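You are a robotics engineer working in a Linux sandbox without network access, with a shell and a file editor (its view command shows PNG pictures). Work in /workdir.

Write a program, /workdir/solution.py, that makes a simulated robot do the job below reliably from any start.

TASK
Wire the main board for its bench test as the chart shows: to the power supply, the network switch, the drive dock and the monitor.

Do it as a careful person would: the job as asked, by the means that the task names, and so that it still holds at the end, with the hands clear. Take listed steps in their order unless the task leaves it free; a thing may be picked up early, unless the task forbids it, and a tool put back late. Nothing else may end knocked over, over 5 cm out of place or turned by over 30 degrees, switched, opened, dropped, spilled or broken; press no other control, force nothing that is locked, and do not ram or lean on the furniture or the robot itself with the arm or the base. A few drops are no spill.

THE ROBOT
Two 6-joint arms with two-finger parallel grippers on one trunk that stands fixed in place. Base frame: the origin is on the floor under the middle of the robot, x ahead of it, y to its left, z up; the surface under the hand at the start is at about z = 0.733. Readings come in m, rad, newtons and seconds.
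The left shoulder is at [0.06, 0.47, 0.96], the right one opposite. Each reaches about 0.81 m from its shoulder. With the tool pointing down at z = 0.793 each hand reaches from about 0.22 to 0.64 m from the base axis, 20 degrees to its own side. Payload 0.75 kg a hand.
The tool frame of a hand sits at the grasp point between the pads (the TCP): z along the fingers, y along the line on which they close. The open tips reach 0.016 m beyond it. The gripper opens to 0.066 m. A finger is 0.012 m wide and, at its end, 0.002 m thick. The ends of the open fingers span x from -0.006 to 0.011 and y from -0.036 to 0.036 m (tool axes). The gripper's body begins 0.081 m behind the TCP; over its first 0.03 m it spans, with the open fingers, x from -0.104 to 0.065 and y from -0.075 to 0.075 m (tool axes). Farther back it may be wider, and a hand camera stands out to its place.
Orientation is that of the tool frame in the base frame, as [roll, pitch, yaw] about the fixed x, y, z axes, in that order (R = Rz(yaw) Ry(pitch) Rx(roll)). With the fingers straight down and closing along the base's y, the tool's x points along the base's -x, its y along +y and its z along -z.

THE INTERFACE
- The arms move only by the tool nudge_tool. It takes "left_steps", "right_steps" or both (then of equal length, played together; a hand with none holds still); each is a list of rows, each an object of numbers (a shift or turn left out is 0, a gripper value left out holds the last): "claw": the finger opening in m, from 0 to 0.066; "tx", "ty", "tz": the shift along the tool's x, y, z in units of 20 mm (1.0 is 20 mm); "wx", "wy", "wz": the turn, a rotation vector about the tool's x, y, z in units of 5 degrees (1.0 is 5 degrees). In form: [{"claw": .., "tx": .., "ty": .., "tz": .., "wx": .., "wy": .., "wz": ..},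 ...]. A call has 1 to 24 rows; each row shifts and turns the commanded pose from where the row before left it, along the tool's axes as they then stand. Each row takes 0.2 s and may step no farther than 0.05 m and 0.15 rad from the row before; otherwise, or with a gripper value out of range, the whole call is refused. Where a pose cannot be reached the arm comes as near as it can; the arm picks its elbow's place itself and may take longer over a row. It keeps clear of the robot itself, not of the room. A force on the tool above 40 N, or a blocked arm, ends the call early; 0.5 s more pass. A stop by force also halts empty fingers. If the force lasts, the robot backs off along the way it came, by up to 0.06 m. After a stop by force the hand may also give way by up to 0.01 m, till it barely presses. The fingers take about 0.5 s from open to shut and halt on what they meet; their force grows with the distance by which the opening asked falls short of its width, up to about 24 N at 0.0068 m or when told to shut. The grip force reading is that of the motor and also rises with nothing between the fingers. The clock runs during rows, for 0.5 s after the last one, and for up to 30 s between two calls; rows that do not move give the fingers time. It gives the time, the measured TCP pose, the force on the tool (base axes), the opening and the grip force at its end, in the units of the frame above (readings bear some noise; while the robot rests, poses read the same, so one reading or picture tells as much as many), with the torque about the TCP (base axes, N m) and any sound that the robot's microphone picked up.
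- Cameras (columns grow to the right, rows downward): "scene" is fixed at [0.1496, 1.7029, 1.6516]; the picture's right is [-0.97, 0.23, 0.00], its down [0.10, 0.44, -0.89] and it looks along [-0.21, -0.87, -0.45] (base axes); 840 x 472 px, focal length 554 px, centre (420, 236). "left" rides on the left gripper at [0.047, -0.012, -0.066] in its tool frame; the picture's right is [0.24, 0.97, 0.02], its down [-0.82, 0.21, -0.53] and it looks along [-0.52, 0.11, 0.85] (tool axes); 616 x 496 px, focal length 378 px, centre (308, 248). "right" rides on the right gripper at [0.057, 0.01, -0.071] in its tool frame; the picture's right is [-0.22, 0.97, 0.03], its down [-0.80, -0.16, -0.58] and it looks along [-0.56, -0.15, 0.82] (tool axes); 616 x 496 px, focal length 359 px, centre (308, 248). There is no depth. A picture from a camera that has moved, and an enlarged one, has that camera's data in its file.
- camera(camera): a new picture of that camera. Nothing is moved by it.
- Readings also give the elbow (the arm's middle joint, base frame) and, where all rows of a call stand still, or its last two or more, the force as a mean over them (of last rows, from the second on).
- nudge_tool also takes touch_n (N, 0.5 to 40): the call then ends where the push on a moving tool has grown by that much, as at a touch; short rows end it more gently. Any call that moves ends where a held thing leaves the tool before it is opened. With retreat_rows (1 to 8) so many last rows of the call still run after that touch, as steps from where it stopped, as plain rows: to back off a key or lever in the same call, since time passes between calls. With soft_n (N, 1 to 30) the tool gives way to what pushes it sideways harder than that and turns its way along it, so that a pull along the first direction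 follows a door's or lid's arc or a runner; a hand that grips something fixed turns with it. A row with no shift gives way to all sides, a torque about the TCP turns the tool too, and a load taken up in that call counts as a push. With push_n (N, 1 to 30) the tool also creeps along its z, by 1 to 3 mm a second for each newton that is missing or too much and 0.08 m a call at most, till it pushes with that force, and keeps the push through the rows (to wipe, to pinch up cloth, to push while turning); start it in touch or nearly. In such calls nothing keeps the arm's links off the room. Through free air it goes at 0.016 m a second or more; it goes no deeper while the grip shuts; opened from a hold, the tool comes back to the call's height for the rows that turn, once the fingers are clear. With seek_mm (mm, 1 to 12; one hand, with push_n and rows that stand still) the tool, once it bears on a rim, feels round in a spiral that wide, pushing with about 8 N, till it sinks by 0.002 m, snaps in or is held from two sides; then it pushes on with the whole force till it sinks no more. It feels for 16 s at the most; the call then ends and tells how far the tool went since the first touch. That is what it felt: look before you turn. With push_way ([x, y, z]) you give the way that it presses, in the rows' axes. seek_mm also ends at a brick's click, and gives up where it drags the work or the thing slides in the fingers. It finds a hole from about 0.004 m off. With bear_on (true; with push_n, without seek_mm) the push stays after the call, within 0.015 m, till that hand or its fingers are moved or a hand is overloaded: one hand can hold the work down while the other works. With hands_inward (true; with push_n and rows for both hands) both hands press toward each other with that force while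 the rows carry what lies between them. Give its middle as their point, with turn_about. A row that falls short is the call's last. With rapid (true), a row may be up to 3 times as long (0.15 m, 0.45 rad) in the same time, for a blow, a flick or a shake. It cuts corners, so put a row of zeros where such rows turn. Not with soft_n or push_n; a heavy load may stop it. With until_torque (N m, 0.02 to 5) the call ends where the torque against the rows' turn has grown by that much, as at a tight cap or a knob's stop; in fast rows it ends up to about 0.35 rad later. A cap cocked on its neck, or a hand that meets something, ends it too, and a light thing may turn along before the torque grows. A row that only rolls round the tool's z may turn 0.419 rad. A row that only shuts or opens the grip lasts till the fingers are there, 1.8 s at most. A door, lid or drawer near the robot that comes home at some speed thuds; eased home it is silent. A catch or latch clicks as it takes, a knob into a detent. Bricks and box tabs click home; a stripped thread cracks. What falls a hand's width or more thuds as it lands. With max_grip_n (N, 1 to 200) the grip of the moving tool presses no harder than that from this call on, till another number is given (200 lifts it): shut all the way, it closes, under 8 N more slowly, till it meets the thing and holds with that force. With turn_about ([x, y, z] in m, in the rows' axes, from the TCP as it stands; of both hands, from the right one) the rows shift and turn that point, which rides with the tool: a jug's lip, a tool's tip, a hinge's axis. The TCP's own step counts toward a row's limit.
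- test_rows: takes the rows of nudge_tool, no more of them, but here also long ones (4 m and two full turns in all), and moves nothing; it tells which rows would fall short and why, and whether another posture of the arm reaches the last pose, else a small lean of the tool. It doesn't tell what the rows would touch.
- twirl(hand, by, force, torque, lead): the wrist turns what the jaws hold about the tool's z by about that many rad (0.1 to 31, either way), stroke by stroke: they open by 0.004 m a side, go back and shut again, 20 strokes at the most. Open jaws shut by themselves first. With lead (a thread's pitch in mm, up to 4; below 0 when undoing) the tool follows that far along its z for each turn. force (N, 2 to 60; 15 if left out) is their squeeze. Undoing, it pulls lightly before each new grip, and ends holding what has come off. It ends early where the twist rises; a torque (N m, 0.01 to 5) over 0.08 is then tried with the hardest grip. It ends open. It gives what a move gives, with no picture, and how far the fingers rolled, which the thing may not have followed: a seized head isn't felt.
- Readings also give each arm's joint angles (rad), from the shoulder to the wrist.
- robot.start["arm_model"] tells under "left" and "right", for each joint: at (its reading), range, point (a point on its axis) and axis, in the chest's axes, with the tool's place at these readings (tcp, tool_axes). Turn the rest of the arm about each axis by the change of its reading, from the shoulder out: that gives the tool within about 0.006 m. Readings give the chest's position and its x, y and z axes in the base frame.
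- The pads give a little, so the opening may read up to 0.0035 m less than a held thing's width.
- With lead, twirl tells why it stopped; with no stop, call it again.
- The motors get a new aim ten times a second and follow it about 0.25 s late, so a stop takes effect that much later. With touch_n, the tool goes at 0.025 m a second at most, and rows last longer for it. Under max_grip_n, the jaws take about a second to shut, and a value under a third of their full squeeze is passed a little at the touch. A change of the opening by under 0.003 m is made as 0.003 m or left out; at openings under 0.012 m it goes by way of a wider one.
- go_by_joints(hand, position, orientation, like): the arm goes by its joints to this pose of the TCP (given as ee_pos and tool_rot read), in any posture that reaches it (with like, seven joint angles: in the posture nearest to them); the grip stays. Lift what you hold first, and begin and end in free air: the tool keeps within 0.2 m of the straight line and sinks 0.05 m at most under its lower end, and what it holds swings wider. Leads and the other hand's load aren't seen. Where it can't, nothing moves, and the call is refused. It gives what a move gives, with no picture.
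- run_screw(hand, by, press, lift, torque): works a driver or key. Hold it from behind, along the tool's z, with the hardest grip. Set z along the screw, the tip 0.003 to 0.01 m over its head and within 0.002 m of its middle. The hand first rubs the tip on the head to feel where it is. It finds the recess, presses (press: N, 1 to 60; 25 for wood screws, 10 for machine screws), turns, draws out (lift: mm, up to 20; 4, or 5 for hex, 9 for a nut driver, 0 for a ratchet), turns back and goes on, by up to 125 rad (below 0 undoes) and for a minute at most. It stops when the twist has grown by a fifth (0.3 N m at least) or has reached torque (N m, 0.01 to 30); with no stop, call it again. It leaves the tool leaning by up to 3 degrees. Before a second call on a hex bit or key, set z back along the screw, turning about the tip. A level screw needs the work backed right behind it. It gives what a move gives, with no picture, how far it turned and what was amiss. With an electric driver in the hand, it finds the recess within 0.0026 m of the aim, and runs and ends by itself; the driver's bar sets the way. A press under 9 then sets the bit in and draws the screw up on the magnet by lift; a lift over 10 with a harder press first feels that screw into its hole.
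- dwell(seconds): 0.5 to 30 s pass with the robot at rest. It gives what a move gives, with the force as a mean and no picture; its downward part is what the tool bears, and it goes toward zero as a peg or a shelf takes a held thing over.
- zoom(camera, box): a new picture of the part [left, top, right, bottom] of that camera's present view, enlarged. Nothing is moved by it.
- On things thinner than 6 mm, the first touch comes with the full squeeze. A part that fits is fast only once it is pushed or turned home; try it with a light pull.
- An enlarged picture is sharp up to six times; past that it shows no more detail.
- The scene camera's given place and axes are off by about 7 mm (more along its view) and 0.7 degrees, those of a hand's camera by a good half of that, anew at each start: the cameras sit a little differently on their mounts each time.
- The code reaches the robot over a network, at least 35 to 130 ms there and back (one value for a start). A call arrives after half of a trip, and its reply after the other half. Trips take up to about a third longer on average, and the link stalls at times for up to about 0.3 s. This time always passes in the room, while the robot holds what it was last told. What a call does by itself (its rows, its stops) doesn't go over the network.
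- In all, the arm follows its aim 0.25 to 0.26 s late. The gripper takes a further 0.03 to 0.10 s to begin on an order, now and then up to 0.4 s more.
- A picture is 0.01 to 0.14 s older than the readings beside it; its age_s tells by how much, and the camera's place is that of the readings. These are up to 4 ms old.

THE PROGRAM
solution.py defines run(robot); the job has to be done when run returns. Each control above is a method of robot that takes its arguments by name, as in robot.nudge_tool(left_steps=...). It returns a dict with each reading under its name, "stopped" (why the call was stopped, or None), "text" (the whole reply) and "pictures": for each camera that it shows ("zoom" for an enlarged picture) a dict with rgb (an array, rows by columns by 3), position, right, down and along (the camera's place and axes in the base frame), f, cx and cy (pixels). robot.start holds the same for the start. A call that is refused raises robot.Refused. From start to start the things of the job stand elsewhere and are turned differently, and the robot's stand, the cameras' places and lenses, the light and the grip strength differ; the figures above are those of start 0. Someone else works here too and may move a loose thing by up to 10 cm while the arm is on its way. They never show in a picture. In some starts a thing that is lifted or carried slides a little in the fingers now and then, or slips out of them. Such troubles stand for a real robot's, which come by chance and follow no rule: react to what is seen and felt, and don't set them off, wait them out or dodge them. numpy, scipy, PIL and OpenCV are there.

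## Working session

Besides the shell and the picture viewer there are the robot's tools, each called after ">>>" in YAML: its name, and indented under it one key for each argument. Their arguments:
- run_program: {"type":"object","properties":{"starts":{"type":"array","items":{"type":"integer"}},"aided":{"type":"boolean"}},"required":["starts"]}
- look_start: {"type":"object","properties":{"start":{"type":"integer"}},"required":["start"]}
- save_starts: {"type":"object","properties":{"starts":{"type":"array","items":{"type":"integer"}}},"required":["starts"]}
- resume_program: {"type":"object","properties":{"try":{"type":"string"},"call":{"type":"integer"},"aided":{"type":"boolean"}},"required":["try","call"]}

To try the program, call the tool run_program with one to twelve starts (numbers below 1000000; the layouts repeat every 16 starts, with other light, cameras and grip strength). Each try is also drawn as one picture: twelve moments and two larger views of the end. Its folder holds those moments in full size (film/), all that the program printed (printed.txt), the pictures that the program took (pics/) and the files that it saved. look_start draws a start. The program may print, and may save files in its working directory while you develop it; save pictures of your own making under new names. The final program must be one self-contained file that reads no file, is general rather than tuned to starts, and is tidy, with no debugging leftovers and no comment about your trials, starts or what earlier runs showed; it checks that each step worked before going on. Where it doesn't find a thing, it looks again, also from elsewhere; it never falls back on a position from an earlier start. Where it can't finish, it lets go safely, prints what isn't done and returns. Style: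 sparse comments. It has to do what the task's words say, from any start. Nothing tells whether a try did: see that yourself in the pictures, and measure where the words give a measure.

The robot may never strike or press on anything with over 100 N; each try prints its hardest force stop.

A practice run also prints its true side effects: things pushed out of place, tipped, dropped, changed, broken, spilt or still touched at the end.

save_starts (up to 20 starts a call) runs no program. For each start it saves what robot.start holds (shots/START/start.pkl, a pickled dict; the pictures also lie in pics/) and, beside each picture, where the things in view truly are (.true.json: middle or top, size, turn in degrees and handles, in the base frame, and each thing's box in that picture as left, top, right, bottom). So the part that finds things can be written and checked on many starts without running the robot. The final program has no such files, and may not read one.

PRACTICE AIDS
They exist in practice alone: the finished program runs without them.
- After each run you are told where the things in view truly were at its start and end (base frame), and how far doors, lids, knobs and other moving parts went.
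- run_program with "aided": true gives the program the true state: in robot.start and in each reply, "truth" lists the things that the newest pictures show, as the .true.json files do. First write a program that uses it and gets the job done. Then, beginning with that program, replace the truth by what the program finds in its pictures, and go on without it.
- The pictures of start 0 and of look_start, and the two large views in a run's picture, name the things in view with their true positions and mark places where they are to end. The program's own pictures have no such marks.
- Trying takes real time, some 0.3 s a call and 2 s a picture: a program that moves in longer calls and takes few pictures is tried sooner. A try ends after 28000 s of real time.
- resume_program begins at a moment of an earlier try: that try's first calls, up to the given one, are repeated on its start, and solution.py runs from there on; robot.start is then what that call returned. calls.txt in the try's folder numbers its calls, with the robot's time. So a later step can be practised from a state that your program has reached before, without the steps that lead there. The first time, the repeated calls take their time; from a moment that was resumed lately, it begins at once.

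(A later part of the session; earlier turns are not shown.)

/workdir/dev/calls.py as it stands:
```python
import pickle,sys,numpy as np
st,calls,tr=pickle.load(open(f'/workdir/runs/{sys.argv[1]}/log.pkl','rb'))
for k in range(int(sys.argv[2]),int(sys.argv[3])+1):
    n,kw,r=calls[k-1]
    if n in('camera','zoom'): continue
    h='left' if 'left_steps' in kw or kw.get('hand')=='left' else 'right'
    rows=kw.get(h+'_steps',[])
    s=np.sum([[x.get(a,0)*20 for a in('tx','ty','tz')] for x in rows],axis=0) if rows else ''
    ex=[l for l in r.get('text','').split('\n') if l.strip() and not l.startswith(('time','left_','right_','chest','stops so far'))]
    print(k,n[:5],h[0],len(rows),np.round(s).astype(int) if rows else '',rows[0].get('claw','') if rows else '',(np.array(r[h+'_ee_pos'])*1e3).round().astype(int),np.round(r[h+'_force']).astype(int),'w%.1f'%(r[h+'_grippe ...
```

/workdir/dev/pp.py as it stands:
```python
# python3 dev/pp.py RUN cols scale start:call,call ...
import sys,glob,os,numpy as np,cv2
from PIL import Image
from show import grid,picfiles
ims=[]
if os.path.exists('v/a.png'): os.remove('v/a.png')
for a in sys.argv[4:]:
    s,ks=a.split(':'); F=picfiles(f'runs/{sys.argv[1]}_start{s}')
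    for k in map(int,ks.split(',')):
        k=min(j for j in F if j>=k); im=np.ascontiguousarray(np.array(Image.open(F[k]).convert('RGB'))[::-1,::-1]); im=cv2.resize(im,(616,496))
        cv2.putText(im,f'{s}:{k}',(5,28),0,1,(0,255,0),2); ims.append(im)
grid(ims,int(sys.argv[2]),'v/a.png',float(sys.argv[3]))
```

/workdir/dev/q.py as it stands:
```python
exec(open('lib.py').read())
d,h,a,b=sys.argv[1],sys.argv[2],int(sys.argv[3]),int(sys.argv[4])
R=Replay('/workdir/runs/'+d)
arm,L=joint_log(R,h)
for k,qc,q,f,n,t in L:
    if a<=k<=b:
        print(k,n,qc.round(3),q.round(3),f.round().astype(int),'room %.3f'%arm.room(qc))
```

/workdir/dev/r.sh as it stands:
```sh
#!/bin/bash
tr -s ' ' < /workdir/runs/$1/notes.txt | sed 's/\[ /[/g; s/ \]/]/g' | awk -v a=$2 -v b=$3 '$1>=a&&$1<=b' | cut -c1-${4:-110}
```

```bash
cd /workdir && dev/r.sh 031_start88 100 142 200; python3 dev/calls.py 031_start88 122 142
```

```text
104 in hand 1.00 [-0.2 0. 0.1 0. 0.2 0.1]
104 line 1.00 4 [-24.4 1.2 2.9 -0.2 0.3 0.]
106 in hand 1.00 [0.1 0. -0.1 0. -0. -0.]
106 line 1.00 7 [-11.6 0.4 0.3 -0. 0. 0.8]
108 line 1.00 6 [-4. 0.1 -0.2 -0. 0.2 -0.3]
110 f 1 [-6 0 2] 1.00 8 [-8.5 0. -0.4 0. -0.6] dev [0.4 0.2 -0.1] slip -0.04 side 0.00
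112 f 1 [-4 1 0] 1.00 8 [-8.1 -0.1 -0.3 0.2 0.1] dev [0.3 0.1 -0.1] slip -0.14 side -0.00
114 f 2 [-6 1 1] 1.00 8 [-7.4 -0.1 -0.3 0.2 0.1] dev [0.4 0.5 -0.] slip -0.14 side -0.00
116 f 2 [-8 1 1] 1.00 9 [-6.8 -0.1 -0.3 0.2 -0.1] dev [0.3 0.5 -0.] slip -0.14 side 0.00
118 f 3 [-9 1 1] 1.00 9 [-6.5 -0.1 -0.3 0.2 -0.2] dev [0.4 0.5 -0.] slip -0.14 side 0.00
120 f 4 [-9 0 -1] 1.00 9 [-6.4 -0.1 -0.3 0.1 -0.1] dev [0.4 0.5 -0.] slip -0.13 side 0.00
122 f 5 [-9 0 -3] 1.00 9 [-6.4 -0.1 -0.3 0.2 -0.1] dev [0.4 0.5 -0.] slip -0.14 side 0.00
124 f 6 [-11 1 -2] 1.00 9 [-5.8 -0.1 -0.3 0.2 0.3] dev [0.5 0.3 -0.] slip -0.15 side 0.00
126 f 3 [-10 1 4] 1.00 9 [-5.8 -0.1 -0.3 0.2 0.2] dev [0.4 0.4 -0.] slip -0.15 side 0.00
128 f 4 [-11 0 5] 1.00 10 [-4.8 -0. -0.4 -0.1 -0.4] dev [0.7 0.2 -0.1] slip -0.13 side 0.05
130 f 6 [-16 1 7] 1.00 10 [-4.5 -0.1 -0.5 0.4 -0.2] dev [0.5 0.5 -0.1] slip -0.18 side 0.03
132 f 6 [-14 0 4] 1.00 11 [-4.1 -0.1 -0.1 -0.4 -0.] dev [2.5 0.6 -0.1] slip -0.15 side 0.02
134 f 7 [-16 1 6] 1.00 10 [-3.4 -0.2 -1.7 0.2 -0.] dev [4.4 0.4 -0.1] slip -0.52 side 0.01
136 f 7 [-10 0 -2] 1.00 10 [-3.1 -0.1 -1.8 0.1 -0.] dev [9.7 0.7 -0.2] slip -0.72 side 0.01
137 ! stopped in row 1 (left hand): the force on the tool passed its limit at 70 N (the readings are from after the stop); the commanded pose is now the mea
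138 f 7 [-3 0 2] 0.84 0 [-3.1 -0.1 2.5 -0.5 -1.5] dev [12. 1.5 -0.2] slip 0.97 side 2.03
138 SETBACK the plug did not go home
141 ===== supply red
123 nudge l 1 [-2  0  0]  [459 492 792] [-11  -1  -2] w10.9 left joints allow a turn about the tool's z of: [3.316, -2.7
125 nudge l 1 [5 0 3]  [459 492 792] [-10  -1   4] w10.9 left joints allow a turn about the tool's z of: [3.316, -2.7
127 nudge l 1 [-4  0 -2]  [460 492 791] [-11  -1   5] w10.9 left joints allow a turn about the tool's z of: [3.316, -2.7
129 nudge l 1 [-1  0  1]  [460 492 791] [-16  -1   7] w10.9 left joints allow a turn about the tool's z of: [3.316, -2.7
131 nudge l 5 [-4  0 -3]  [462 493 791] [-14  -2   4] w10.9 left joints allow a turn about the tool's z of: [3.316, -2.7
133 nudge l 1 [-2  0  2]  [465 493 790] [-16  -2   6] w10.9 left joints allow a turn about the tool's z of: [3.316, -2.7
135 nudge l 1 [-5  0  0]  [470 494 790] [-10  -1  -2] w10.9 left joints allow a turn about the tool's z of: [3.316, -2.7
137 nudge l 1 [-8  9 -9]  [473 496 794] [-2  0  2] w10.9 left joints allow a turn about the tool's z of: [3.142, -2.7
139 nudge l 1 [0 0 0]  [472 496 793] [-1  1  2] w10.9 left joints allow a turn about the tool's z of: [3.142, -2.7
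140 nudge l 2 [0 0 0] 0.0219 [472 496 793] [0 0 2] w22.1 left joints allow a turn about the tool's z of: [3.142, -2.7
141 nudge l 7 [-11   0 -72]  [462 493 854] [ 1  0 -5] w22.1 left joints allow a turn about the tool's z of: [3.142, -2.7
142 nudge l 7 [ 171  -42 -143]  [294 426 989] [5 0 1] w22.1 left joints allow a turn about the tool's z of: [3.316, -2.7
```

```bash
cd /workdir/dev && python3 q.py 031_start88 left 125 142; grep -n "^13[5-7]\b" -A3 ../runs/031_start88/calls.txt | cut -c1-900 | head -30
```

```text
125 1 [-0.04  0.37  2.05 -0.09  0.49  0.22] [-0.03  0.38  2.07 -0.09  0.49  0.23] [-10  -1   4] room 0.843
127 1 [-0.04  0.37  2.05 -0.1   0.48  0.22] [-0.03  0.38  2.07 -0.11  0.49  0.23] [-11  -1   5] room 0.847
129 1 [-0.04  0.38  2.04 -0.09  0.49  0.22] [-0.03  0.38  2.06 -0.1   0.5   0.23] [-16  -1   7] room 0.840
131 5 [-0.04  0.37  2.04 -0.09  0.47  0.22] [-0.04  0.38  2.06 -0.09  0.48  0.22] [-14  -2   4] room 0.846
133 1 [-0.04  0.39  2.02 -0.09  0.5   0.21] [-0.04  0.4   2.04 -0.09  0.5   0.21] [-16  -2   6] room 0.832
135 1 [-0.04  0.39  2.   -0.1   0.5   0.22] [-0.03  0.41  2.02 -0.1   0.51  0.22] [-10  -1  -2] room 0.825
135:135 164.5 s nudge_tool
136:136 164.6 s zoom
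137:137 165.8 s nudge_tool
138-138 165.9 s zoom
139-139 166.8 s nudge_tool
140-140 168.0 s nudge_tool
```

```bash
cd /workdir && cat src/30_kin.py
```

```text
# ---------------------------------------------------------------- arms

COMPLIANCE = 1 / np.array([75.0, 250, 280, 60, 115, 40])  # rad per N m
LEASH = 0.048  # how far the waist may be led ahead of the tool before the arm counts as blocked


class Kinematics:
    """A six-joint arm with a spherical wrist, from the robot's own description of it."""

    def __init__(self, model, chest):
        axes = np.array(model["axis"])
        self.shoulder, elbow, wrist = np.array(model["point"])[[1, 3, 5]] + chest
        self.upper, self.fore = norm(elbow - self.shoulder), norm(wrist - elbow)
        self.hand = norm(np.add(model["tcp"], chest) - wrist)
        out = np.cross(axes[1], [0, 0, 1]) @ (elbow - self.shoulder)
        self.upper_zero = np.arctan2(elbow[2] - self.shoulder[2], out) + model["at"][1]
        self.sense = np.sign(axes[0, 2])
        self.lowest = model["range"][1][1] - 0.005

    def forward(self, q):
        upper, fore = self.upper_zero - q[1], np.pi / 2 - q[1] - q[2]
        swing = turn([0, 0, self.sense * q[0]])
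        wrist = swing @ [self.upper * np.cos(upper) + self.fore * np.cos(fore), 0,
                         self.upper * np.sin(upper) + self.fore * np.sin(fore)]
        M = (swing @ turn([0, -fore, 0]) @ turn([self.sense * q[3], 0, 0]) @ turn([0, q[4], 0])
             @ turn([self.sense * q[5], 0, 0]))
        return frame(M[:, ::-1] * (-1, 1, 1), self.shoulder + wrist + self.hand * M[:, 0])

    def wrist(self, T):
        return T[:3, 3] - self.hand * T[:3, 2] - self.shoulder

    def stretch(self, T):
        return norm(self.wrist(T)) / (self.upper + self.fore)

    def joints(self, T):
        """The posture with the wrist bent downward."""
        w = self.wrist(T)
        d, a, b = norm(w), self.upper, self.fore
        azimuth, rise = np.arctan2(w[1], w[0]), np.arcsin(w[2] / d)
        upper = rise + np.arccos(np.clip((a * a + d * d - b * b) / (2 * a * d), -1, 1))
        fore = rise - np.arccos(np.clip((b * b + d * d - a * a) / (2 * b * d), -1, 1))
        M = (turn([0, 0, azimuth]) @ turn([0, -fore, 0])).T @ np.c_[T[:3, 2], T[:3, 1], -T[:3, 0]]
        lift = self.upper_zero - upper
        roll, twist = np.arctan2(M[1, 0], -M[2, 0]), np.arctan2(M[0, 1], M[0, 2])
        return np.array([self.sense * azimuth, lift, np.pi / 2 - lift - fore, self.sense * roll,
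                         np.arccos(np.clip(M[0, 0], -1, 1)), self.sense * (wrap(roll + twist) - roll)])

    def jacobian(self, q):
        """Shift and turn of the tool, in its own axes, per turn of each joint."""
        T = self.forward(q)
        return np.array([offset(T, self.forward(q + d)) for d in 1e-5 * np.eye(6)]).T / 1e-5

    def route(self, a, b, step):
        """Postures from a to b that keep the TCP on a straight line."""
        start, end = self.forward(a)[:3, 3], self.forward(b)[:3, 3]
        n = int(max(norm(end - start) / step, abs(b - a).max() / (4 * step))) + 1
        postures = []
        for u in np.arange(1, n + 1) / n:
            q = a + u * (b - a)
            for _ in range(2):
                J = self.jacobian(q)[:3, :3]
                miss = apply(inv(self.forward(q)), start + u * (end - start))
                q[:3] += np.linalg.solve(J.T @ J + 1e-3 * np.eye(3), J.T @ miss)
            postures.append(q)
        return postures


def tool_turn(heading, pitch):
    """Fingers pointing down and, by pitch, forward along the heading; the camera is behind them."""
    return turn([0, 0, heading]) @ turn([0, -pitch, 0]) @ np.diag([-1.0, 1, -1])


@functools.cache
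def hand_points(opening):
    """Points on the hand, in tool axes, with the fingers this many mm apart."""
    points = []
    for z in (15, 8, 0, -10, -20, -35, -50, -65, -80):
        up = min(15 - z, 65)
        for x in np.linspace(-2.2 - 0.35 * up, 7.8 + 0.25 * up, 3):
            points += [(x, side * (opening / 2 + y), z) for side in (1, -1) for y in (0, 2 + min(0.42 * up, 22))]
    for box in ([(-24, 24), (-75, 75), (-103, -81)], [(-30, 42), (-32, 32), (-230, -100)],
                [(-118, -30), (-28, 28), (-137, -99)]):
        points += itertools.product(*(np.linspace(a, b, int((b - a) / 25) + 2) for a, b in box))
    return np.array(points) * MM


def as_row(d):
    return dict(zip(("tx", "ty", "tz", "wx", "wy", "wz"), np.r_[d[:3] / 0.02, d[3:] / (5 * DEG)].tolist()))


class Arm:
    """One arm with its camera. Poses given and returned are true ones, not those that the motors read."""

    def __init__(self, robot, hand):
        self.robot, self.hand, self.reply = robot, hand, robot.start
        self.kin = Kinematics(robot.start["arm_model"][hand], np.array(robot.start["chest position"]))
        self.take(robot.start)
        self.command = self.read
        self.lens = View(robot.start["pictures"][hand])
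        self.given_mount = inv(self.read) @ self.lens.pose
        self.errors = np.zeros(13)  # six joint offsets, shoulder sag, camera mount
        self.drag = np.zeros((2, 6))  # correction of the lag, for falling and rising joints
        self.command_known = False
        self.other = None

    def take(self, reply):
        self.reply = reply
        self.read = frame(Rotation.from_euler("xyz", reply[self.hand + "_tool_rot"]).as_matrix(),
                          reply[self.hand + "_ee_pos"])
        self.q = self.kin.joints(self.read)
        self.width = reply[self.hand + "_gripper_width"]
        self.force = np.array(reply[self.hand + "_force"])

    def reach(self, q):
        return self.kin.upper * np.cos(self.kin.upper_zero - q[1]) + self.kin.fore * np.sin(q[1] + q[2])

    def misread(self, q):
        return self.errors[:6] + np.eye(6)[1] * self.errors[6] * self.reach(q)

    def true_pose(self, q):
        return self.kin.forward(q + self.misread(q))

    def posture(self, T):
        q = self.kin.joints(T)
        return q - self.misread(q - self.misread(q))

    @property
    def pose(self):
        return self.true_pose(self.q)

    @property
    def mount(self):
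        return moved(self.given_mount, self.errors[7:])

    def lag(self, q, way):
        """Where each joint comes to rest against its command, by weight and friction, after moving this way."""
        r = self.reach(q)
        sag = np.array([0, 0.045 * r, 0.0065, 0, 0.002, 0])
        friction = np.array([0.0028, 0.002 + 0.026 * r, 0.0075, 0.002, 0.0035, 0.0025])
        return sag - way * friction + self.drag.mean(axis=0) + way * (self.drag[1] - self.drag[0]) / 2

    def jump(self, T):
        """A move by joints through free air; it also makes the commanded pose known again."""
        q = self.posture(T)
        T = self.kin.forward(q)
        self.take(self.robot.go_by_joints(
            hand=self.hand, position=T[:3, 3].tolist(), like=np.insert(q, 2, 0).tolist(),
            orientation=Rotation.from_matrix(T[:3, :3]).as_euler("xyz").tolist()))
        self.command, self.command_known = T, True

    def play(self, commands):
        """Sends joint commands as rows. False if the robot stopped on the way."""
        rows = []
        for q in commands:
            goal = self.kin.forward(q)
            d = offset(self.command, goal)
            for left in range(int(max(norm(d[:3]) / 0.045, norm(d[3:]) / 0.14)) + 1, 0, -1):
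                d = offset(self.command, goal) / left
                rows.append(as_row(d))
                self.command = moved(self.command, d)
        for k in range(0, len(rows), 24):
            self.take(self.robot.nudge_tool(**{self.hand + "_steps": rows[k:k + 24]}))
            if self.reply["stopped"] or "out of reach" in self.reply["text"]:
                self.other.take(self.reply)
                for arm in (self, self.other) if self.reply["stopped"] else (self,):
                    spring = COMPLIANCE * (arm.levers(arm.q) @ arm.force) * (not self.reply["stopped"])
                    arm.command, arm.command_known = arm.kin.forward(arm.q - arm.lag(arm.q, 0) - spring), False
                return False
        return True

    def move(self, *poses, step=0.02, free=True):
        """Goes through the poses, leading each joint by its lag, which moves through free air refine."""
        q, way, commands = self.q, np.zeros(6), []
        for T in poses:
            for ahead in self.kin.route(q, self.posture(T), step):
                way = np.clip(way + (ahead - q) / 0.0006, -1, 1)
                q = ahead
                commands.append(q - self.lag(q, way))
        q0 = self.q  #D
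        if not self.play(commands):
            return False
        TRACE.append(("move", self.hand, q0, q, way, commands[-1], self.q, free, self.command_known, len(TAP.calls) if TAP else 0))  #D
        if free and self.command_known:
            miss = np.clip(self.q - q, -0.005, 0.005) * (abs(way) == 1)
            self.drag = np.clip(self.drag + miss * np.where([way < 0, way > 0], 0.4, 0.15), -0.012, 0.012)
        return True

    def settle(self, T, within, tries=4):
        drag = self.drag
        for _ in range(tries):
            d = offset(self.pose, T)
            if norm(d[:3]) < within and norm(d[3:]) < 15 * within:
                break
            self.move(T, step=0.01)
        if norm(offset(self.pose, T)[:3]) > 2 * within:
            self.drag = drag

    def levers(self, q):
        """Joint torques per force at the fingertips (base axes)."""
        J = self.kin.jacobian(q)
        return (J[:3].T + np.cross(J[3:].T, FINGERTIP)) @ self.kin.forward(q)[:3, :3].T

    def bear(self, T, force, way, wiggles=(), onward=0.0015):
        """Aims at T against a load, after leaning with each of the further forces in turn.

        Returns how much more force along the way was needed, or None if stopped.
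        """
        q = self.posture(T)
        levers = self.levers(q)
        round_waist, most = levers[0] / norm(levers[0]), LEASH / COMPLIANCE[0] / max(norm(levers[0]), 0.5) ** 2
        force = force + round_waist * (np.clip(force @ round_waist, -most, most) - force @ round_waist)
        loads = [(force + extra, np.clip(levers @ extra / 0.3, -1, 1)) for extra in wiggles for _ in range(2)]
        loads.append((force, np.clip((self.posture(frame(p=onward * way) @ T) - self.q) / 0.0012, -1, 1)))
        commands = [q - self.lag(q, sense) + COMPLIANCE * (levers @ load) for load, sense in loads]
        if min(map(self.room, commands)) < 0 or abs(q[5]) > 3.08 or not self.play(commands):
            return None
        lever = levers @ way
        return lever @ (q - self.q) / (lever @ (COMPLIANCE * lever))

    def relax(self):
        self.play([self.q - self.lag(self.q, 0)])

    def room(self, q):
        """How far the shoulder is from its stop, or the elbow from being straight."""
        return min(self.kin.lowest - q[1], self.kin.upper_zero + q[2] - np.pi / 2 - 0.16)

    def strain(self, T):
        """A cost for working at T; infinite if the arm cannot."""
        q, lens = self.posture(T), (T @ self.given_mount)[:3, 3] - self.kin.shoulder
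        if lens[0] < 0.165 and lens[2] < -0.1:  # the camera would meet the robot's base plate
            return np.inf
        if self.room(q) < 0.03 or q[2] > 2.9 or not 0.1 < q[4] < 2.1 or abs(q[3]) > 2.4 or abs(q[5]) > 2.95:
            return np.inf
        return float(3 * ramp(self.room(q), 0.2, 0.03) ** 2 + 3 * ramp(self.kin.stretch(T), 0.92, 0.99) ** 2
                     + 5 * ramp(q[4], 0.4, 0.1) ** 2 + ramp(abs(q[3]), 1.5, 2.4) + 6 * ramp(q[2], 2.5, 2.9) ** 2)

    def body(self, T, opening):
        lens = self.mount[:3, 3] + 0.013 * np.vstack([np.eye(3), -np.eye(3)])
        return apply(T, np.vstack([hand_points(round(opening / MM)), lens]))

    def forearm(self, T):
        q = self.kin.joints(T)
        elbow = turn([0, 0, self.kin.sense * q[0]]) @ turn([0, q[1] - self.kin.upper_zero, 0])[:, 0] * self.kin.upper
        return self.kin.shoulder + np.linspace(elbow, self.kin.wrist(T), 12)

    def claw(self, opening):
        self.take(self.robot.nudge_tool(**{self.hand + "_steps": [{"claw": float(opening)}] * 2}))

    def picture(self, reply, name):
        view = View(reply["pictures"][name])
        self.q = view.q = self.kin.joints(view.pose @ inv(self.given_mount))
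        view.arm, view.pose, view.opening = self, self.pose @ self.mount, self.width
        return view

    def look(self, points=None, margin=25):
        """A picture, enlarged about these points if any are given."""
        if points is None:
            return self.picture(self.robot.camera(camera=self.hand), self.hand)
        size = np.array(self.lens.grey.shape[::-1])
        uv = np.clip(self.lens.project(inv(self.pose @ self.mount), points), 0, size)
        half = size / 2 * np.clip(((np.ptp(uv, axis=0) + 2 * margin) / size).max(), 1 / 5, 1)
        middle = np.clip((uv.min(axis=0) + uv.max(axis=0)) / 2, half, size - half)
        box = np.r_[middle - half, middle + half].round().astype(int).tolist()
        return self.picture(self.robot.zoom(camera=self.hand, box=box), "zoom")
```

```bash
cd /workdir && rm -f v/a.png && python3 dev/pp.py 031 2 0.8 88:134,136,138,144 && ls v/a.png
```

```text
v/a.png
```

View /workdir/v/a.png

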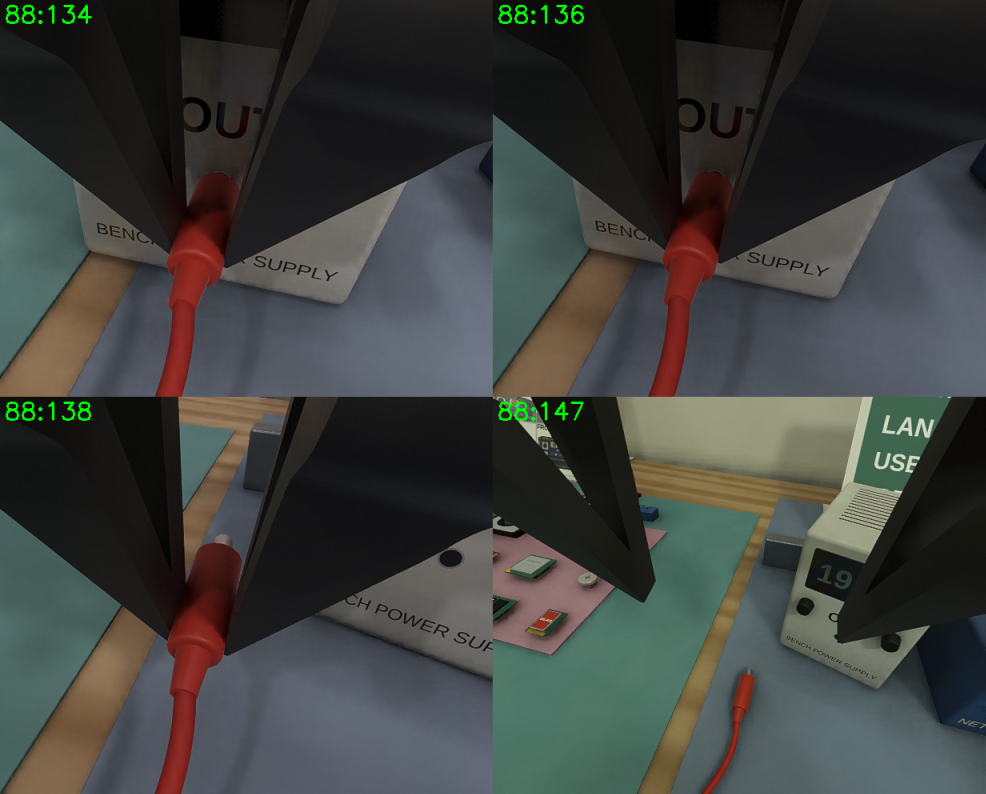

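```bash
cd /workdir && cat dev/calls.py; cat dev/q.py; sed -n 1,80p dev/lib.py; ls runs/031_start88
```

```text
import pickle,sys,numpy as np
st,calls,tr=pickle.load(open(f'/workdir/runs/{sys.argv[1]}/log.pkl','rb'))
for k in range(int(sys.argv[2]),int(sys.argv[3])+1):
    n,kw,r=calls[k-1]
    if n in('camera','zoom'): continue
    h='left' if 'left_steps' in kw or kw.get('hand')=='left' else 'right'
    rows=kw.get(h+'_steps',[])
    s=np.sum([[x.get(a,0)*20 for a in('tx','ty','tz')] for x in rows],axis=0) if rows else ''
    ex=[l for l in r.get('text','').split('\n') if l.strip() and not l.startswith(('time','left_','right_','chest','stops so far'))]
    print(k,n[:5],h[0],len(rows),np.round(s).astype(int) if rows else '',rows[0].get('claw','') if rows else '',(np.array(r[h+'_ee_pos'])*1e3).round().astype(int),np.round(r[h+'_force']).astype(int),'w%.1f'%(r[h+'_gripper_width']*1e3),' | '.join(ex)[:int(sys.argv[4]) if len(sys.argv)>4 else 60])
exec(open('lib.py').read())
d,h,a,b=sys.argv[1],sys.argv[2],int(sys.argv[3]),int(sys.argv[4])
R=Replay('/workdir/runs/'+d)
arm,L=joint_log(R,h)
for k,qc,q,f,n,t in L:
    if a<=k<=b:
        print(k,n,qc.round(3),q.round(3),f.round().astype(int),'room %.3f'%arm.room(qc))
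import glob,pickle,sys,time
for f in sorted(glob.glob('/workdir/src/*.py')): exec(compile(open(f).read(),f,'exec'))
from show import grid,picfiles
np.set_printoptions(precision=3, suppress=True, linewidth=200)
NAMES={'bench power supply':'supply','network switch':'switch','drive dock':'dock','test monitor':'monitor','main board test rig':'board'}
def truth_of(L):
    D={};PL={}
    for e in L:
        T=e[4]
        if isinstance(T,dict): T=T['things']
        for t in T or []:
            if t['name'] in NAMES: D[NAMES[t['name']]]=t
            if t['name'].endswith('plug'): PL[tuple(t['centre'])]=t
    return D,list(PL.values())
def plot(series,out='v/a.png',W=1400,H=130):
    ims=[]
    for name,curves in series:
        im=np.full((H,W,3),255,np.uint8); curves=[np.asarray(c,float) for c in curves]
        lo=min(c.min() for c in curves); hi=max(c.max() for c in curves)+1e-9
        Y=lambda v:(H-8-(v-lo)/(hi-lo)*(H-16))
        if lo<0<hi: cv2.line(im,(0,int(Y(0))),(W,int(Y(0))),(200,200,200))
        for c,col in zip(curves,[(200,0,0),(0,0,220),(0,150,0),(200,120,0)]):
            pts=np.c_[np.linspace(2,W-2,len(c)),Y(c)].astype(np.int32); cv2.polylines(im,[pts],False,col,1,cv2.LINE_AA)
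            for p in pts: cv2.circle(im,tuple(p),2,col,-1)
        cv2.putText(im,f'{name} {lo:.2f}..{hi:.2f}',(5,14),0,.45,(0,0,0)); im[-1]=0
        ims.append(im)
    grid(ims,1,out)
def read_pose(r,h): return frame(Rotation.from_euler('xyz',r[h+'_tool_rot']).as_matrix(),r[h+'_ee_pos'])
from PIL import Image
import os
if 'run' not in globals(): run=None
exec(open('/workdir/dev/debug.py').read())
class Replay:
    offline=True
    class Refused(Exception): pass
    class End(BaseException): pass
    def __init__(s,d,stop=None):
        s.d=d; s.start,s.calls,s.trace=pickle.load(open(d+'/log.pkl','rb')); s.files=picfiles(d); s.k=0; s.stop=stop or len(s.calls)
    def reply(s,k):
        name,kw,r=s.calls[k]; r=dict(r)
        if 'refused' in r: raise s.Refused(r['refused'])
        r['pictures']={c:dict(p,rgb=np.array(Image.open(s.files[k+1]).convert('RGB'))) for c,p in r.get('pictures',{}).items()}
        return r
    def __getattr__(s,name):
        def call(**kw):
            if s.k>=s.stop or s.calls[s.k][0]!=name: raise s.End(s.k)
            s.k+=1; return s.reply(s.k-1)
        return call
    def truth(s,k):
        for j in range(k-1,-1,-1):
            t=s.calls[j][2].get('truth')
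            if t: return t['things'] if isinstance(t,dict) else t
LAY=pickle.load(open('/workdir/dev/lay.pkl','rb'))
def surveyed(d):
    R=Replay(d); B=Bench(R); B.survey(); return R,B
def view_at(R,B,k):
    name,kw,_=R.calls[k-1]; arm=B.arms[kw['camera']=='right']
    return arm.picture(R.reply(k-1),'zoom' if name=='zoom' else kw['camera'])
def flip(im): return np.ascontiguousarray(np.clip(im,0,255).astype(np.uint8)[::-1,::-1])
def joint_log(R,hand):
    """call number, commanded q, actual q, force, number of rows"""
    arm=Arm(R,hand); cmd=None; out=[]
    for k,(n,kw,r) in enumerate(R.calls):
        if 'refused' in r: continue
        if n=='go_by_joints' and kw['hand']==hand: cmd=frame(Rotation.from_euler('xyz',kw['orientation']).as_matrix(),kw['position'])
        elif n=='nudge_tool' and hand+'_steps' in kw and cmd is not None:
            for row in kw[hand+'_steps']: cmd=moved(cmd,np.array([row.get(a,0) for a in('tx','ty','tz','wx','wy','wz')])*np.repeat([.02,5*DEG],3))
        else: continue
        if r.get('stopped'): cmd=None; continue
        arm.take(r); out.append((k+1,arm.kin.joints(cmd),arm.q,arm.force,len(kw.get(hand+'_steps',[])),np.array(r[hand+'_wrist_torque'])))
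    return arm,out
def job_of(d):
    R=Replay('/workdir/runs/'+d); f=f'/tmp/J{d.replace("start","")}.pkl'; J=Job(R)
    if not os.path.exists(f):
        J.survey(); J.find_mat(); pickle.dump(([a.errors for a in J.arms],J.table,J.scale,J.panels,J.mat,J.mat_half),open(f,'wb'))
    (J.arms[0].errors,J.arms[1].errors),J.table,J.scale,J.panels,J.mat,J.mat_half=pickle.load(open(f,'rb'))
    return R,J
def width_at(R,a,k): return [c[2][a.hand+'_gripper_width'] for c in R.calls[:k] if a.hand+'_gripper_width' in c[2]][-1]
def true_panel(R,J,name,k):
    for j in range(k-1,-1,-1):
calls.txt
film
film.png
log.pkl
notes.txt
pics
printed.txt
solution.py
```

```bash
cd /workdir && python3 - <<'E'
import pickle,numpy as np
st,calls,tr=pickle.load(open('runs/031_start88/log.pkl','rb'))
for k in (133,135,137):
    n,kw,r=calls[k-1]
    print(k,{a:[{b:round(c,3) for b,c in x.items()} for x in v] for a,v in kw.items()})
    print(r['text'][:1200])
    print()
E
cat runs/031_start88/printed.txt | tail -20; dev/r.sh 031_start88 141 330 170 | cut -c1-170
```

```text
133 {'left_steps': [{'tx': -0.113, 'ty': 0.013, 'tz': 0.103, 'wx': -0.026, 'wy': 0.15, 'wz': 0.019}]}
time: 163.5
left_ee_pos: [0.4651, 0.4928, 0.7901]
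left_tool_rot: [3.129, 0.211, -2.965]
left_force: [-16.3, -1.6, 5.5]
left_wrist_torque: [0.07, -0.13, -0.08]
left_gripper_width: 0.0109
left_gripper_force: 32.1
left_joint angles: [-0.035, 0.396, 0.0, 2.042, -0.086, 0.499, 0.211]
left_elbow: [0.2301, 0.4759, 1.2142]
right_ee_pos: [0.2972, -0.4197, 0.9878]
right_tool_rot: [-3.142, 0.002, -3.14]
right_force: [5.8, 1.6, 0.7]
right_wrist_torque: [-0.04, -0.14, 0.01]
right_gripper_width: 0.0661
right_gripper_force: 0.1
right_joint angles: [0.208, -0.354, 0.0, 2.175, 0.0, 1.319, 0.206]
right_elbow: [0.0129, -0.4801, 1.2621]
left joints allow a turn about the tool's z of: [3.316, -2.793]
chest position: [-0.0002, 0.0, 0.96]
chest axes: [[1.0, 0.0, 0.0003], [0.0, 1.0, 0.0001], [-0.0003, -0.0001, 1.0]]

135 {'left_steps': [{'tx': -0.228, 'ty': -0.019, 'tz': 0.015, 'wx': -0.039, 'wy': -0.053, 'wz': -0.008}]}
time: 164.5
left_ee_pos: [0.4704, 0.4937, 0.7898]
left_tool_rot: [3.122, 0.211, -2.969]
left_force: [-10.2, -1.2, -1.8]
left_wrist_torque: [-0.08, 0.08, 0.03]
left_gripper_width: 0.0109
left_gripper_force: 32.1
left_joint angles: [-0.035, 0.407, 0.0, 2.019, -0.098, 0.51, 0.22]
left_elbow: [0.2331, 0.4759, 1.2119]
right_ee_pos: [0.2972, -0.4197, 0.9878]
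right_tool_rot: [-3.142, 0.002, -3.14]
right_force: [4.4, 0.6, 0.6]
right_wrist_torque: [-0.02, -0.15, 0.01]
right_gripper_width: 0.0661
right_gripper_force: 0.0
right_joint angles: [0.208, -0.354, 0.0, 2.175, 0.0, 1.319, 0.206]
right_elbow: [0.0129, -0.4801, 1.2621]
left joints allow a turn about the tool's z of: [3.316, -2.793]
chest position: [-0.0, 0.0002, 0.96]
chest axes: [[1.0, 0.0, 0.0], [0.0, 1.0, -0.0001], [0.0, 0.0001, 1.0]]

137 {'left_steps': [{'tx': -0.382, 'ty': 0.452, 'tz': -0.456, 'wx': 0.13, 'wy': -0.261, 'wz': 0.3}]}
time: 165.8
left_ee_pos: [0.4727, 0.4957, 0.7936]
left_tool_rot: [3.124, 0.222, -2.995]
left_force: [-2.5, -0.3, 2.3]
left_wrist_torque: [-0.04, -0.13, 0.02]
left_gripper_width: 0.0109
left_gripper_force: 31.4
left_joint angles: [-0.042, 0.398, 0.0, 2.019, -0.084, 0.506, 0.175]
left_elbow: [0.2311, 0.4769, 1.2131]
right_ee_pos: [0.2971, -0.4197, 0.9881]
right_tool_rot: [-3.142, 0.002, -3.14]
right_force: [0.9, 0.0, 1.0]
right_wrist_torque: [-0.09, 0.09, -0.01]
right_gripper_width: 0.0661
right_gripper_force: 0.1
right_joint angles: [0.208, -0.356, 0.0, 2.175, 0.0, 1.321, 0.204]
right_elbow: [0.012, -0.48, 1.262]
left joints allow a turn about the tool's z of: [3.142, -2.793]
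chest position: [-0.0, 0.0001, 0.96]
chest axes: [[1.0, 0.0, 0.0], [0.0, 1.0, 0.0], [0.0, 0.0, 1.0]]
stops so far: 1, the hardest at 70 N
stopped in row 1 (left hand): the force on the tool passed its limit at 70 N (the readings are from after the stop); the commanded pose is now the measured one

141 ===== supply red
151 found again supply [32.1 -71.2 0.3 -0.3 -0.1 -18.2]
153 panel 24 [1.1 0.1 -0.1 0.2 0.1 -0.2]
154 inspect supply red 0.00 [0. 0. -0. -0. -0. 0.]
154 inspect supply red 0.00 [-1.8 0.6 -0. 0. -0. -20.]
156 red [('0.55', '(502 491 745.1 h5.5)'), ('0.40', '(431 315 741.4 h-49.8)')]
156 plan left cost 2.54 pitch 15.00 open 23.30 
160 lying 1.00 [-0.2 0.3 0.1 -0. -1.4 -0.5]
162 lying 1.00 [0.2 0.3 0. 0. -1.4 0.1]
164 down [0.4 -0. 0.3 0. -0.1 -0.2]
165 width -1.40
167 in hand 1.00 [1.1 -0. 0.1 -0. -1.3 -0.2]
167 spin 0.05
172 lookout [-39.5 43.8 49.2] 18
173 in hand 0.96 [0.4 0. -0.2 0. -0.6 -0.1]
173 panel 21 [-0.1 0.1 0.1 0.2 0. -0.1]
178 in hand 0.98 [-0.4 0. 0.1 -0.1 0.7 0.2]
178 line 0.98 5 [-26.6 -1.7 1.9 -0. 0.6 -0.1]
180 in hand 1.00 [0. -0.1 -0. -0. 0. -0.1]
180 line 1.00 6 [-11.2 0.7 0.6 0.1 0.3 0.5]
182 line 1.00 6 [-4.6 0. 0.3 0. 0. -0.]
184 f 0 [-6 0 2] 1.00 8 [-8.6 0.5 0.6 -0. -0.5] dev [45.1 -69.9 -18.6] slip -0.03 side 0.00
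186 f 1 [-6 0 2] 1.00 8 [-8.7 -0.5 -0.1 0.1 0.1] dev [45. -69.9 -18.6] slip -0.03 side -0.16
188 f 1 [-7 0 1] 1.00 8 [-8. -0.3 -0.1 0. 0.] dev [45. -70.3 -18.5] slip -0.08 side 0.09
190 f 2 [-6 -1 2] 1.00 9 [-7.1 -0.3 0. 0.2 0.] dev [45.1 -70. -18.5] slip -0.09 side 0.21
192 f 3 [-9 -1 1] 1.00 9 [-6.6 -0.3 -0.1 0.2 0.] dev [45.1 -70. -18.5] slip -0.08 side 0.33
194 f 4 [-10 -1 4] 1.00 10 [-5.8 -0.2 -0.1 -0. -0.1] dev [45.3 -70.5 -18.5] slip -0.09 side 0.44
196 f 3 [-11 0 3] 1.00 10 [-5.6 -0.3 -0. 0.2 0.2] dev [46.4 -70.4 -18.6] slip -0.07 side 0.00
198 f 3 [-12 -1 3] 1.00 10 [-5.5 -0.3 -0.1 0.1 0.] dev [47.8 -71. -18.6] slip -0.09 side -0.00
200 f 4 [-12 -1 2] 1.00 10 [-5.4 -0.3 -0. 0.2 0.2] dev [49.5 -71.3 -18.6] slip -0.08 side 0.00
202 f 4 [-7 1 2] 1.00 10 [-5.3 -0.7 -0.1 0.3 2.7] dev [49.6 -71.1 -18.6] slip -0.07 side -1.44
204 f 3 [-5 2 0] 1.00 10 [-5.3 -0.5 0.1 -0.1 1.2] dev [50.2 -74.6 -17.5] slip -0.06 side -1.57
206 f 3 [-12 2 3] 1.00 10 [-5.3 -0.6 0.1 0. 2.] dev [50.7 -75.3 -17.2] slip -0.08 side -1.23
208 f 3 [-11 1 3] 1.00 10 [-5.2 -0.6 0.1 0. 2.] dev [50.7 -75.3 -17.2] slip -0.06 side -1.18
210 f 5 [-9 1 1] 1.00 10 [-5.2 -0.6 0.1 0.1 2.2] dev [50.6 -75.4 -17.2] slip -0.07 side -0.88
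212 f 6 [-10 1 0] 1.00 10 [-5.2 -0.5 0.1 0. 1.8] dev [50.6 -76.2 -16.9] slip -0.07 side -0.47
214 f 6 [-11 0 2] 1.00 11 [-4.2 -0.2 0.6 -0.3 -0.] dev [51. -80.1 -15.3] slip -0.04 side 0.02
216 f 7 [-19 1 7] 1.00 11 [-3.6 -0.3 -0.3 0.1 0.6] dev [51.5 -81.3 -14.6] slip -0.26 side -0.25
218 f 7 [-15 1 2] 1.00 11 [-3.2 -0.1 -1.2 0.1 -1.] dev [52. -86.3 -12.5] slip -0.44 side -0.57
220 f 8 [-16 1 2] 1.00 11 [-2.9 0.1 -1.8 0.4 -2.4] dev [53. -91.3 -10.1] slip -0.59 side -0.19
222 f 11 [-19 1 3] 1.00 10 [-2.6 0.1 -2.3 0.5 -2.8] dev [54. -96.7 -7.6] slip -0.81 side 0.11
224 f 12 [-18 0 1] 1.00 11 [-2.4 0.1 -2.3 0.1 -2.6] dev [55.6 -101.5 -5.] slip -0.95 side 0.06
226 f 14 [-21 1 0] 1.00 11 [-1.9 0.1 -2.3 0.4 -3.] dev [57.4 -106.6 -2.4] slip -1.19 side 0.03
228 f 17 [-29 4 4] 1.00 11 [-1.2 -0.2 -2.2 0.5 0.3] dev [57.5 -106.7 -2.4] slip -1.24 side 0.01
230 f 18 [-26 2 5] 1.00 11 [-1.1 -0.3 -2.3 0.5 0.] dev [57.4 -106.7 -2.4] slip -1.27 side 0.01
231 ! heard: snap
232 f 17 [-12 0 -8] 0.94 13 [2. -0.1 -1.3 -0.2 -0.] dev [57.4 -106.6 -2.4] slip -1.47 side 0.00
234 f 21 [-34 4 6] 0.91 14 [2.5 -0.2 -0.7 0.2 -0.2] dev [57.7 -106.8 -2.4] slip -1.69 side 0.00
237 pull 1 [12 -4 -8] 0.97 14 [2.5 -0.1 -0.7 0.2 -1.6] dev [56.1 -105.1 -2.9] slip -1.73 side 0.00
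239 pull 2 [11 -4 -7] 0.97 14 [2.4 -0.1 -0.6 0.2 -1.7] dev [55.1 -103.7 -3.6] slip -1.73 side 0.64
241 pull 2 [10 -4 -9] 1.00 13 [2.4 -0.1 -0.5 0.4 -1.] dev [53.4 -99.9 -5.2] slip -1.71 side 1.42
243 pull 2 [11 -4 -8] 0.94 14 [2.4 -0.1 -0.5 0.3 -1.3] dev [52.4 -97.2 -6.2] slip -1.71 side 1.54
245 pull 3 [8 -3 -7] 0.94 14 [2.4 -0. -0.4 0.1 -1.8] dev [52. -95.9 -6.8] slip -1.72 side 1.87
247 pull 3 [11 -4 -7] 0.94 14 [2.4 -0.1 -0.4 0.3 -0.9] dev [51.1 -92.8 -8.] slip -1.70 side 2.51
249 pull 3 [10 -4 -6] 0.97 14 [2.4 -0.1 -0.4 0.2 -0.8] dev [50.2 -88.7 -9.6] slip -1.69 side 2.72
251 pull 3 [11 -4 -7] 0.97 14 [2.4 -0. -0.4 0.1 -1.] dev [49.6 -85.3 -10.9] slip -1.70 side 2.73
253 pull 3 [11 -3 -7] 1.00 14 [2.3 -0. -0.4 0.1 -0.9] dev [48.4 -82.1 -12.1] slip -1.68 side 2.75
255 pull 3 [9 -3 -7] 0.97 14 [2.4 -0.1 -0.4 0. 1.6] dev [46.7 -77.6 -13.7] slip -1.69 side 2.59
257 pull 3 [11 -3 -7] 0.97 14 [2.3 -0.1 -0.4 0. 1.9] dev [45.3 -73. -15.2] slip -1.68 side 2.45
259 pull 3 [11 -3 -7] 0.97 14 [2.3 -0.1 -0.3 0.2 1.9] dev [44. -69.1 -16.6] slip -1.67 side 2.34
261 pull 3 [9 -3 -6] 0.97 14 [2.3 -0.1 -0.3 0. 1.9] dev [42.3 -65.2 -18.1] slip -1.68 side 2.51
263 pull 3 [10 -2 -7] 0.97 13 [2.2 -0.1 -0.3 0.2 1.8] dev [40.8 -61.4 -19.2] slip -1.65 side 2.45
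265 pull 3 [11 -1 -7] 0.97 12 [2.3 -0.1 -0.2 0.3 1.8] dev [39.1 -57.8 -20.4] slip -1.65 side 2.42
267 pull 3 [11 -1 -6] 0.97 12 [2.2 -0.1 -0.1 0.1 2.1] dev [36.2 -53.9 -21.3] slip -1.65 side 2.42
269 pull 3 [11 0 -8] 0.97 12 [2.2 -0.1 -0.1 0.2 2.] dev [34. -50.4 -22.3] slip -1.65 side 2.29
271 pull 3 [12 1 -7] 0.97 12 [2.2 -0.2 -0. 0. 2.2] dev [31.2 -47. -22.9] slip -1.64 side 2.25
273 pull 3 [11 0 -7] 0.97 12 [2.2 -0.2 0. 0.2 2.5] dev [29.2 -43.8 -23.8] slip -1.63 side 2.31
275 pull 3 [9 -1 -7] 0.97 12 [2.2 -0.2 0.1 0.2 2.8] dev [26.6 -39.1 -24.9] slip -1.63 side 2.42
277 pull 4 [10 1 -7] 1.00 12 [2.1 -0.2 0.2 0.1 2.4] dev [24.3 -36.1 -25.7] slip -1.59 side 2.38
279 pull 4 [10 0 -7] 1.00 13 [2.1 -0.2 0.3 0.1 2.4] dev [23.5 -33.5 -26.5] slip -1.60 side 2.60
281 pull 4 [10 0 -8] 1.00 14 [2.1 -0.2 0.3 -0. 2.6] dev [21.4 -29.8 -27.4] slip -1.59 side 2.85
283 pull 4 [9 0 -7] 1.00 13 [2.1 -0.2 0.4 0.2 2.7] dev [20.3 -26.3 -28.3] slip -1.59 side 2.86
285 pull 5 [10 1 -6] 0.97 13 [2.1 -0.2 0.4 0.1 2.8] dev [19.5 -22.9 -29.3] slip -1.59 side 2.95
287 pull 4 [9 1 -8] 0.97 13 [2.1 -0.2 0.4 0.1 3.2] dev [17.8 -18. -30.7] slip -1.59 side 3.08
289 pull 4 [6 0 -8] 1.00 13 [2. -0.2 0.5 0.3 2.9] dev [14.7 -11.8 -31.9] slip -1.57 side 2.74
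291 pull 5 [10 1 -8] 1.00 14 [2. -0.2 0.5 0.1 2.4] dev [13.1 -9.7 -32.4] slip -1.58 side 1.31
293 pull 4 [10 2 -6] 0.97 14 [2. -0.2 0.6 0.2 2.1] dev [9.3 -7. -32.4] slip -1.56 side 0.65
295 pull 4 [9 3 -6] 1.00 14 [2. -0.2 0.6 0.1 1.2] dev [4.1 -6.3 -31.6] slip -1.56 side -1.42
297 pull 4 [10 5 -6] 1.00 14 [1.9 -0.2 0.7 0.1 1.2] dev [-0.3 -6.2 -30.9] slip -1.53 side -1.23
299 pull 3 [10 4 -8] 0.94 14 [1.9 -0.2 0.8 0.2 1.2] dev [-5.7 -5.2 -30.1] slip -1.49 side -0.99
301 pull 3 [9 2 -8] 0.97 14 [1.9 -0.2 0.8 0.2 1.1] dev [-10.3 -5.1 -29.2] slip -1.49 side -0.65
303 pull 3 [10 3 -6] 1.00 14 [1.9 -0.3 0.9 -0.1 1.5] dev [-13.3 -4.3 -28.8] slip -1.47 side -0.37
305 pull 3 [11 3 -7] 1.00 14 [1.9 -0.2 0.9 -0. 1.1] dev [-17.3 -3.6 -28.3] slip -1.46 side -0.36
307 pull 3 [8 1 -8] 1.00 14 [1.9 -0.2 0.9 0.1 1.4] dev [-21.7 -2.1 -28.] slip -1.46 side -0.08
310 travel left 0.10 0.02 14.23
313 yellow [('0.54', '(514 113 745.2 h-2.5)'), ('0.51', '(489 285 745.7 h36.1)')]
315 yellow [('0.55', '(513 114 745.3 h-3.1)'), ('0.55', '(488 286 745.1 h36.2)')]
315 ===== board red
319 red [('0.55', '(435 311 744.9 h-60.6)')]
319 plan left cost 0.00 pitch 20.00 open 23.30 
323 lying 1.00 [-0.1 -0.5 0.4 -0. 0.1 0.]
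325 lying 1.00 [0.4 0. -0.1 -0. -1. -0.1]
328 down [-0.3 -1. -1.2 -0. -0. -0.3]
329 width -1.40
```

```bash
cd /workdir && grep -H "found again" runs/*/notes.txt | cut -c1-160; echo; grep -H -o "passed its limit at [0-9]* N" runs/0[12-3]*/notes.txt | awk '{print $1,$5}' | sort | uniq -c | awk '$3>42' ; cat runs/031_start88/printed.txt | head
```

```text
runs/018_start2/notes.txt:73 found again board [10.5 14.8  0.   0.   0.   1.2]
runs/018_start2/notes.txt:284 found again switch [-0.7  1.4  0.   0.   0.  -0.1]
runs/018_start2/notes.txt:311 found again switch [ 0.4 -0.4  0.   0.   0.   0. ]
runs/018_start2/notes.txt:338 found again switch [-0.6  0.5  0.   0.   0.   0. ]
runs/018_start2/notes.txt:545 found again supply [-1.1 -0.1  0.   0.   0.   0.2]
runs/018_start2/notes.txt:577 found again supply [-0.   0.3  0.   0.   0.   0.1]
runs/018_start2/notes.txt:610 found again supply [ 0.1 -0.2  0.   0.   0.  -0. ]
runs/018_start2/notes.txt:935 found again board [-10.1 -17.5  -0.5  -0.1  -0.   -1.1]
runs/018_start2/notes.txt:1213 found again board [10.5 14.6 -0.7  0.1  0.1  1.5]
runs/018_start3/notes.txt:640 found again supply [-1.5  0.3  0.   0.   0.  -0.1]
runs/018_start3/notes.txt:781 found again supply [-2.7  0.8 -0.4  0.4  0.   1. ]
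runs/018_start3/notes.txt:877 found again supply [ 0.  -0.   0.   0.   0.  -0.1]
runs/018_start3/notes.txt:974 found again supply [0.4 0.2 0.  0.  0.  0.1]
runs/018_start3/notes.txt:1239 found again dock [-47.3  -2.4   0.1  -0.1  -0.2  -1.6]
runs/018_start3/notes.txt:1369 found again board [-53.4  71.3  -0.4   0.    0.  -14.6]
runs/018_start3/notes.txt:1540 found again switch [-8.  25.6 -1.2  0.   0.  -9.9]
runs/018_start4/notes.txt:894 found again board [-48.5   1.2  -1.    0.    0.    4.1]
runs/018_start4/notes.txt:1105 found again supply [-0.1 -0.   0.   0.   0.  -0.1]
runs/018_start4/notes.txt:1225 found again supply [0.1 0.  0.  0.  0.  0.1]
runs/018_start4/notes.txt:1345 found again supply [ 0.2 -0.1  0.   0.   0.  -0.1]
runs/018_start4/notes.txt:1530 found again monitor [-7.6 17.6 -1.1 -0.2 -0.  -7.8]
runs/018_start5/notes.txt:433 found again supply [-0.4 -0.5  0.   0.   0.  -0. ]
runs/018_start5/notes.txt:512 found again supply [0.3 0.3 0.  0.  0.  0. ]
runs/018_start7/notes.txt:386 found again supply [ 2.2 -0.4  0.   0.   0.  -0.2]
runs/018_start7/notes.txt:472 found again supply [ 0.1  0.1  0.   0.   0.  -0.3]
runs/018_start7/notes.txt:558 found again supply [-1.  -0.4  0.   0.   0.   0.1]
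runs/018_start7/notes.txt:607 found again switch [0.2 0.  0.  0.  0.  0. ]
runs/018_start7/notes.txt:629 found again switch [0.2 0.1 0.  0.  0.  0.1]
runs/018_start7/notes.txt:651 found again switch [ 0.3 -0.   0.   0.   0.  -0.1]
runs/018_start7/notes.txt:774 found again supply [1.1 0.1 0.  0.  0.  0.1]
runs/018_start7/notes.txt:857 found again supply [-0.1  0.4  0.   0.   0.  -0.4]
runs/018_start7/notes.txt:940 found again supply [ 0.4 -0.1  0.   0.   0.   0.2]
runs/018_start7/notes.txt:1053 found again supply [-1.5 -0.1  0.   0.   0.  -0. ]
runs/018_start7/notes.txt:1140 found again supply [ 0.5 -0.   0.   0.   0.  -0.1]
runs/018_start7/notes.txt:1226 found again supply [-0.4 -0.   0.   0.   0.   0. ]
runs/018_start7/notes.txt:1928 found again supply [-0.7 -0.1  0.   0.   0.   0.3]
runs/018_start7/notes.txt:2014 found again supply [ 0.3  0.4  0.   0.   0.  -0.3]
runs/018_start7/notes.txt:2100 found again supply [ 0.9 -0.3  0.   0.   0.   0.2]
runs/018_start7/notes.txt:2215 found again supply [ 0.1 -0.   0.   0.   0.   0.1]
runs/018_start7/notes.txt:2301 found again supply [ 0.2 -0.1  0.   0.   0.  -0.1]
runs/018_start7/notes.txt:2386 found again supply [-1.   0.5  0.   0.   0.  -0.1]
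runs/018_start7/notes.txt:2695 found again switch [-23.2 -10.5   0.1  -0.   -0.2   7.5]
runs/018_start7/notes.txt:2716 found again switch [ 0.4 -0.2  0.   0.   0.   0. ]
runs/018_start7/notes.txt:2738 found again switch [0.1 0.  0.  0.  0.  0.2]
runs/018_start7/notes.txt:2859 found again supply [ 0.9 -0.1  0.   0.   0.   0.1]
runs/018_start7/notes.txt:2945 found again supply [-1.4 -0.3  0.   0.   0.   0. ]
runs/018_start7/notes.txt:3031 found again supply [ 0.9  0.3  0.   0.   0.  -0.1]
runs/018_start7/notes.txt:3354 found again supply [ 0.   0.1  0.   0.   0.  -0.1]
runs/018_start7/notes.txt:3446 found again supply [-0.4 -0.3  0.   0.   0.   0.4]
runs/018_start7/notes.txt:3532 found again supply [-0.1 -0.   0.   0.   0.  -0.3]
runs/018_start7/notes.txt:3716 found again supply [1.  0.5 0.  0.  0.  0.3]
runs/018_start8/notes.txt:1003 found again switch [11.1 25.4  1.3 -0.2 -0.3 -9.2]
runs/028_start49/notes.txt:1007 found again board [-0.7 -1.4  0.8  0.  -0.   0.1]
runs/030_start83/notes.txt:1037 found again dock [-10.6  38.8  -0.7   0.    0.  -18.3]
runs/030_start95/notes.txt:667 found again board [-10.2  37.1  -1.4   0.1   0.   -8.4]
runs/031_start88/notes.txt:151 found again supply [ 32.1 -71.2   0.3  -0.3  -0.1 -18.2]

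      1 runs/025_start0/notes.txt:passed 43
      1 runs/025_start0/notes.txt:passed 44
      2 runs/025_start0/notes.txt:passed 47
      1 runs/031_start88/notes.txt:passed 70
```

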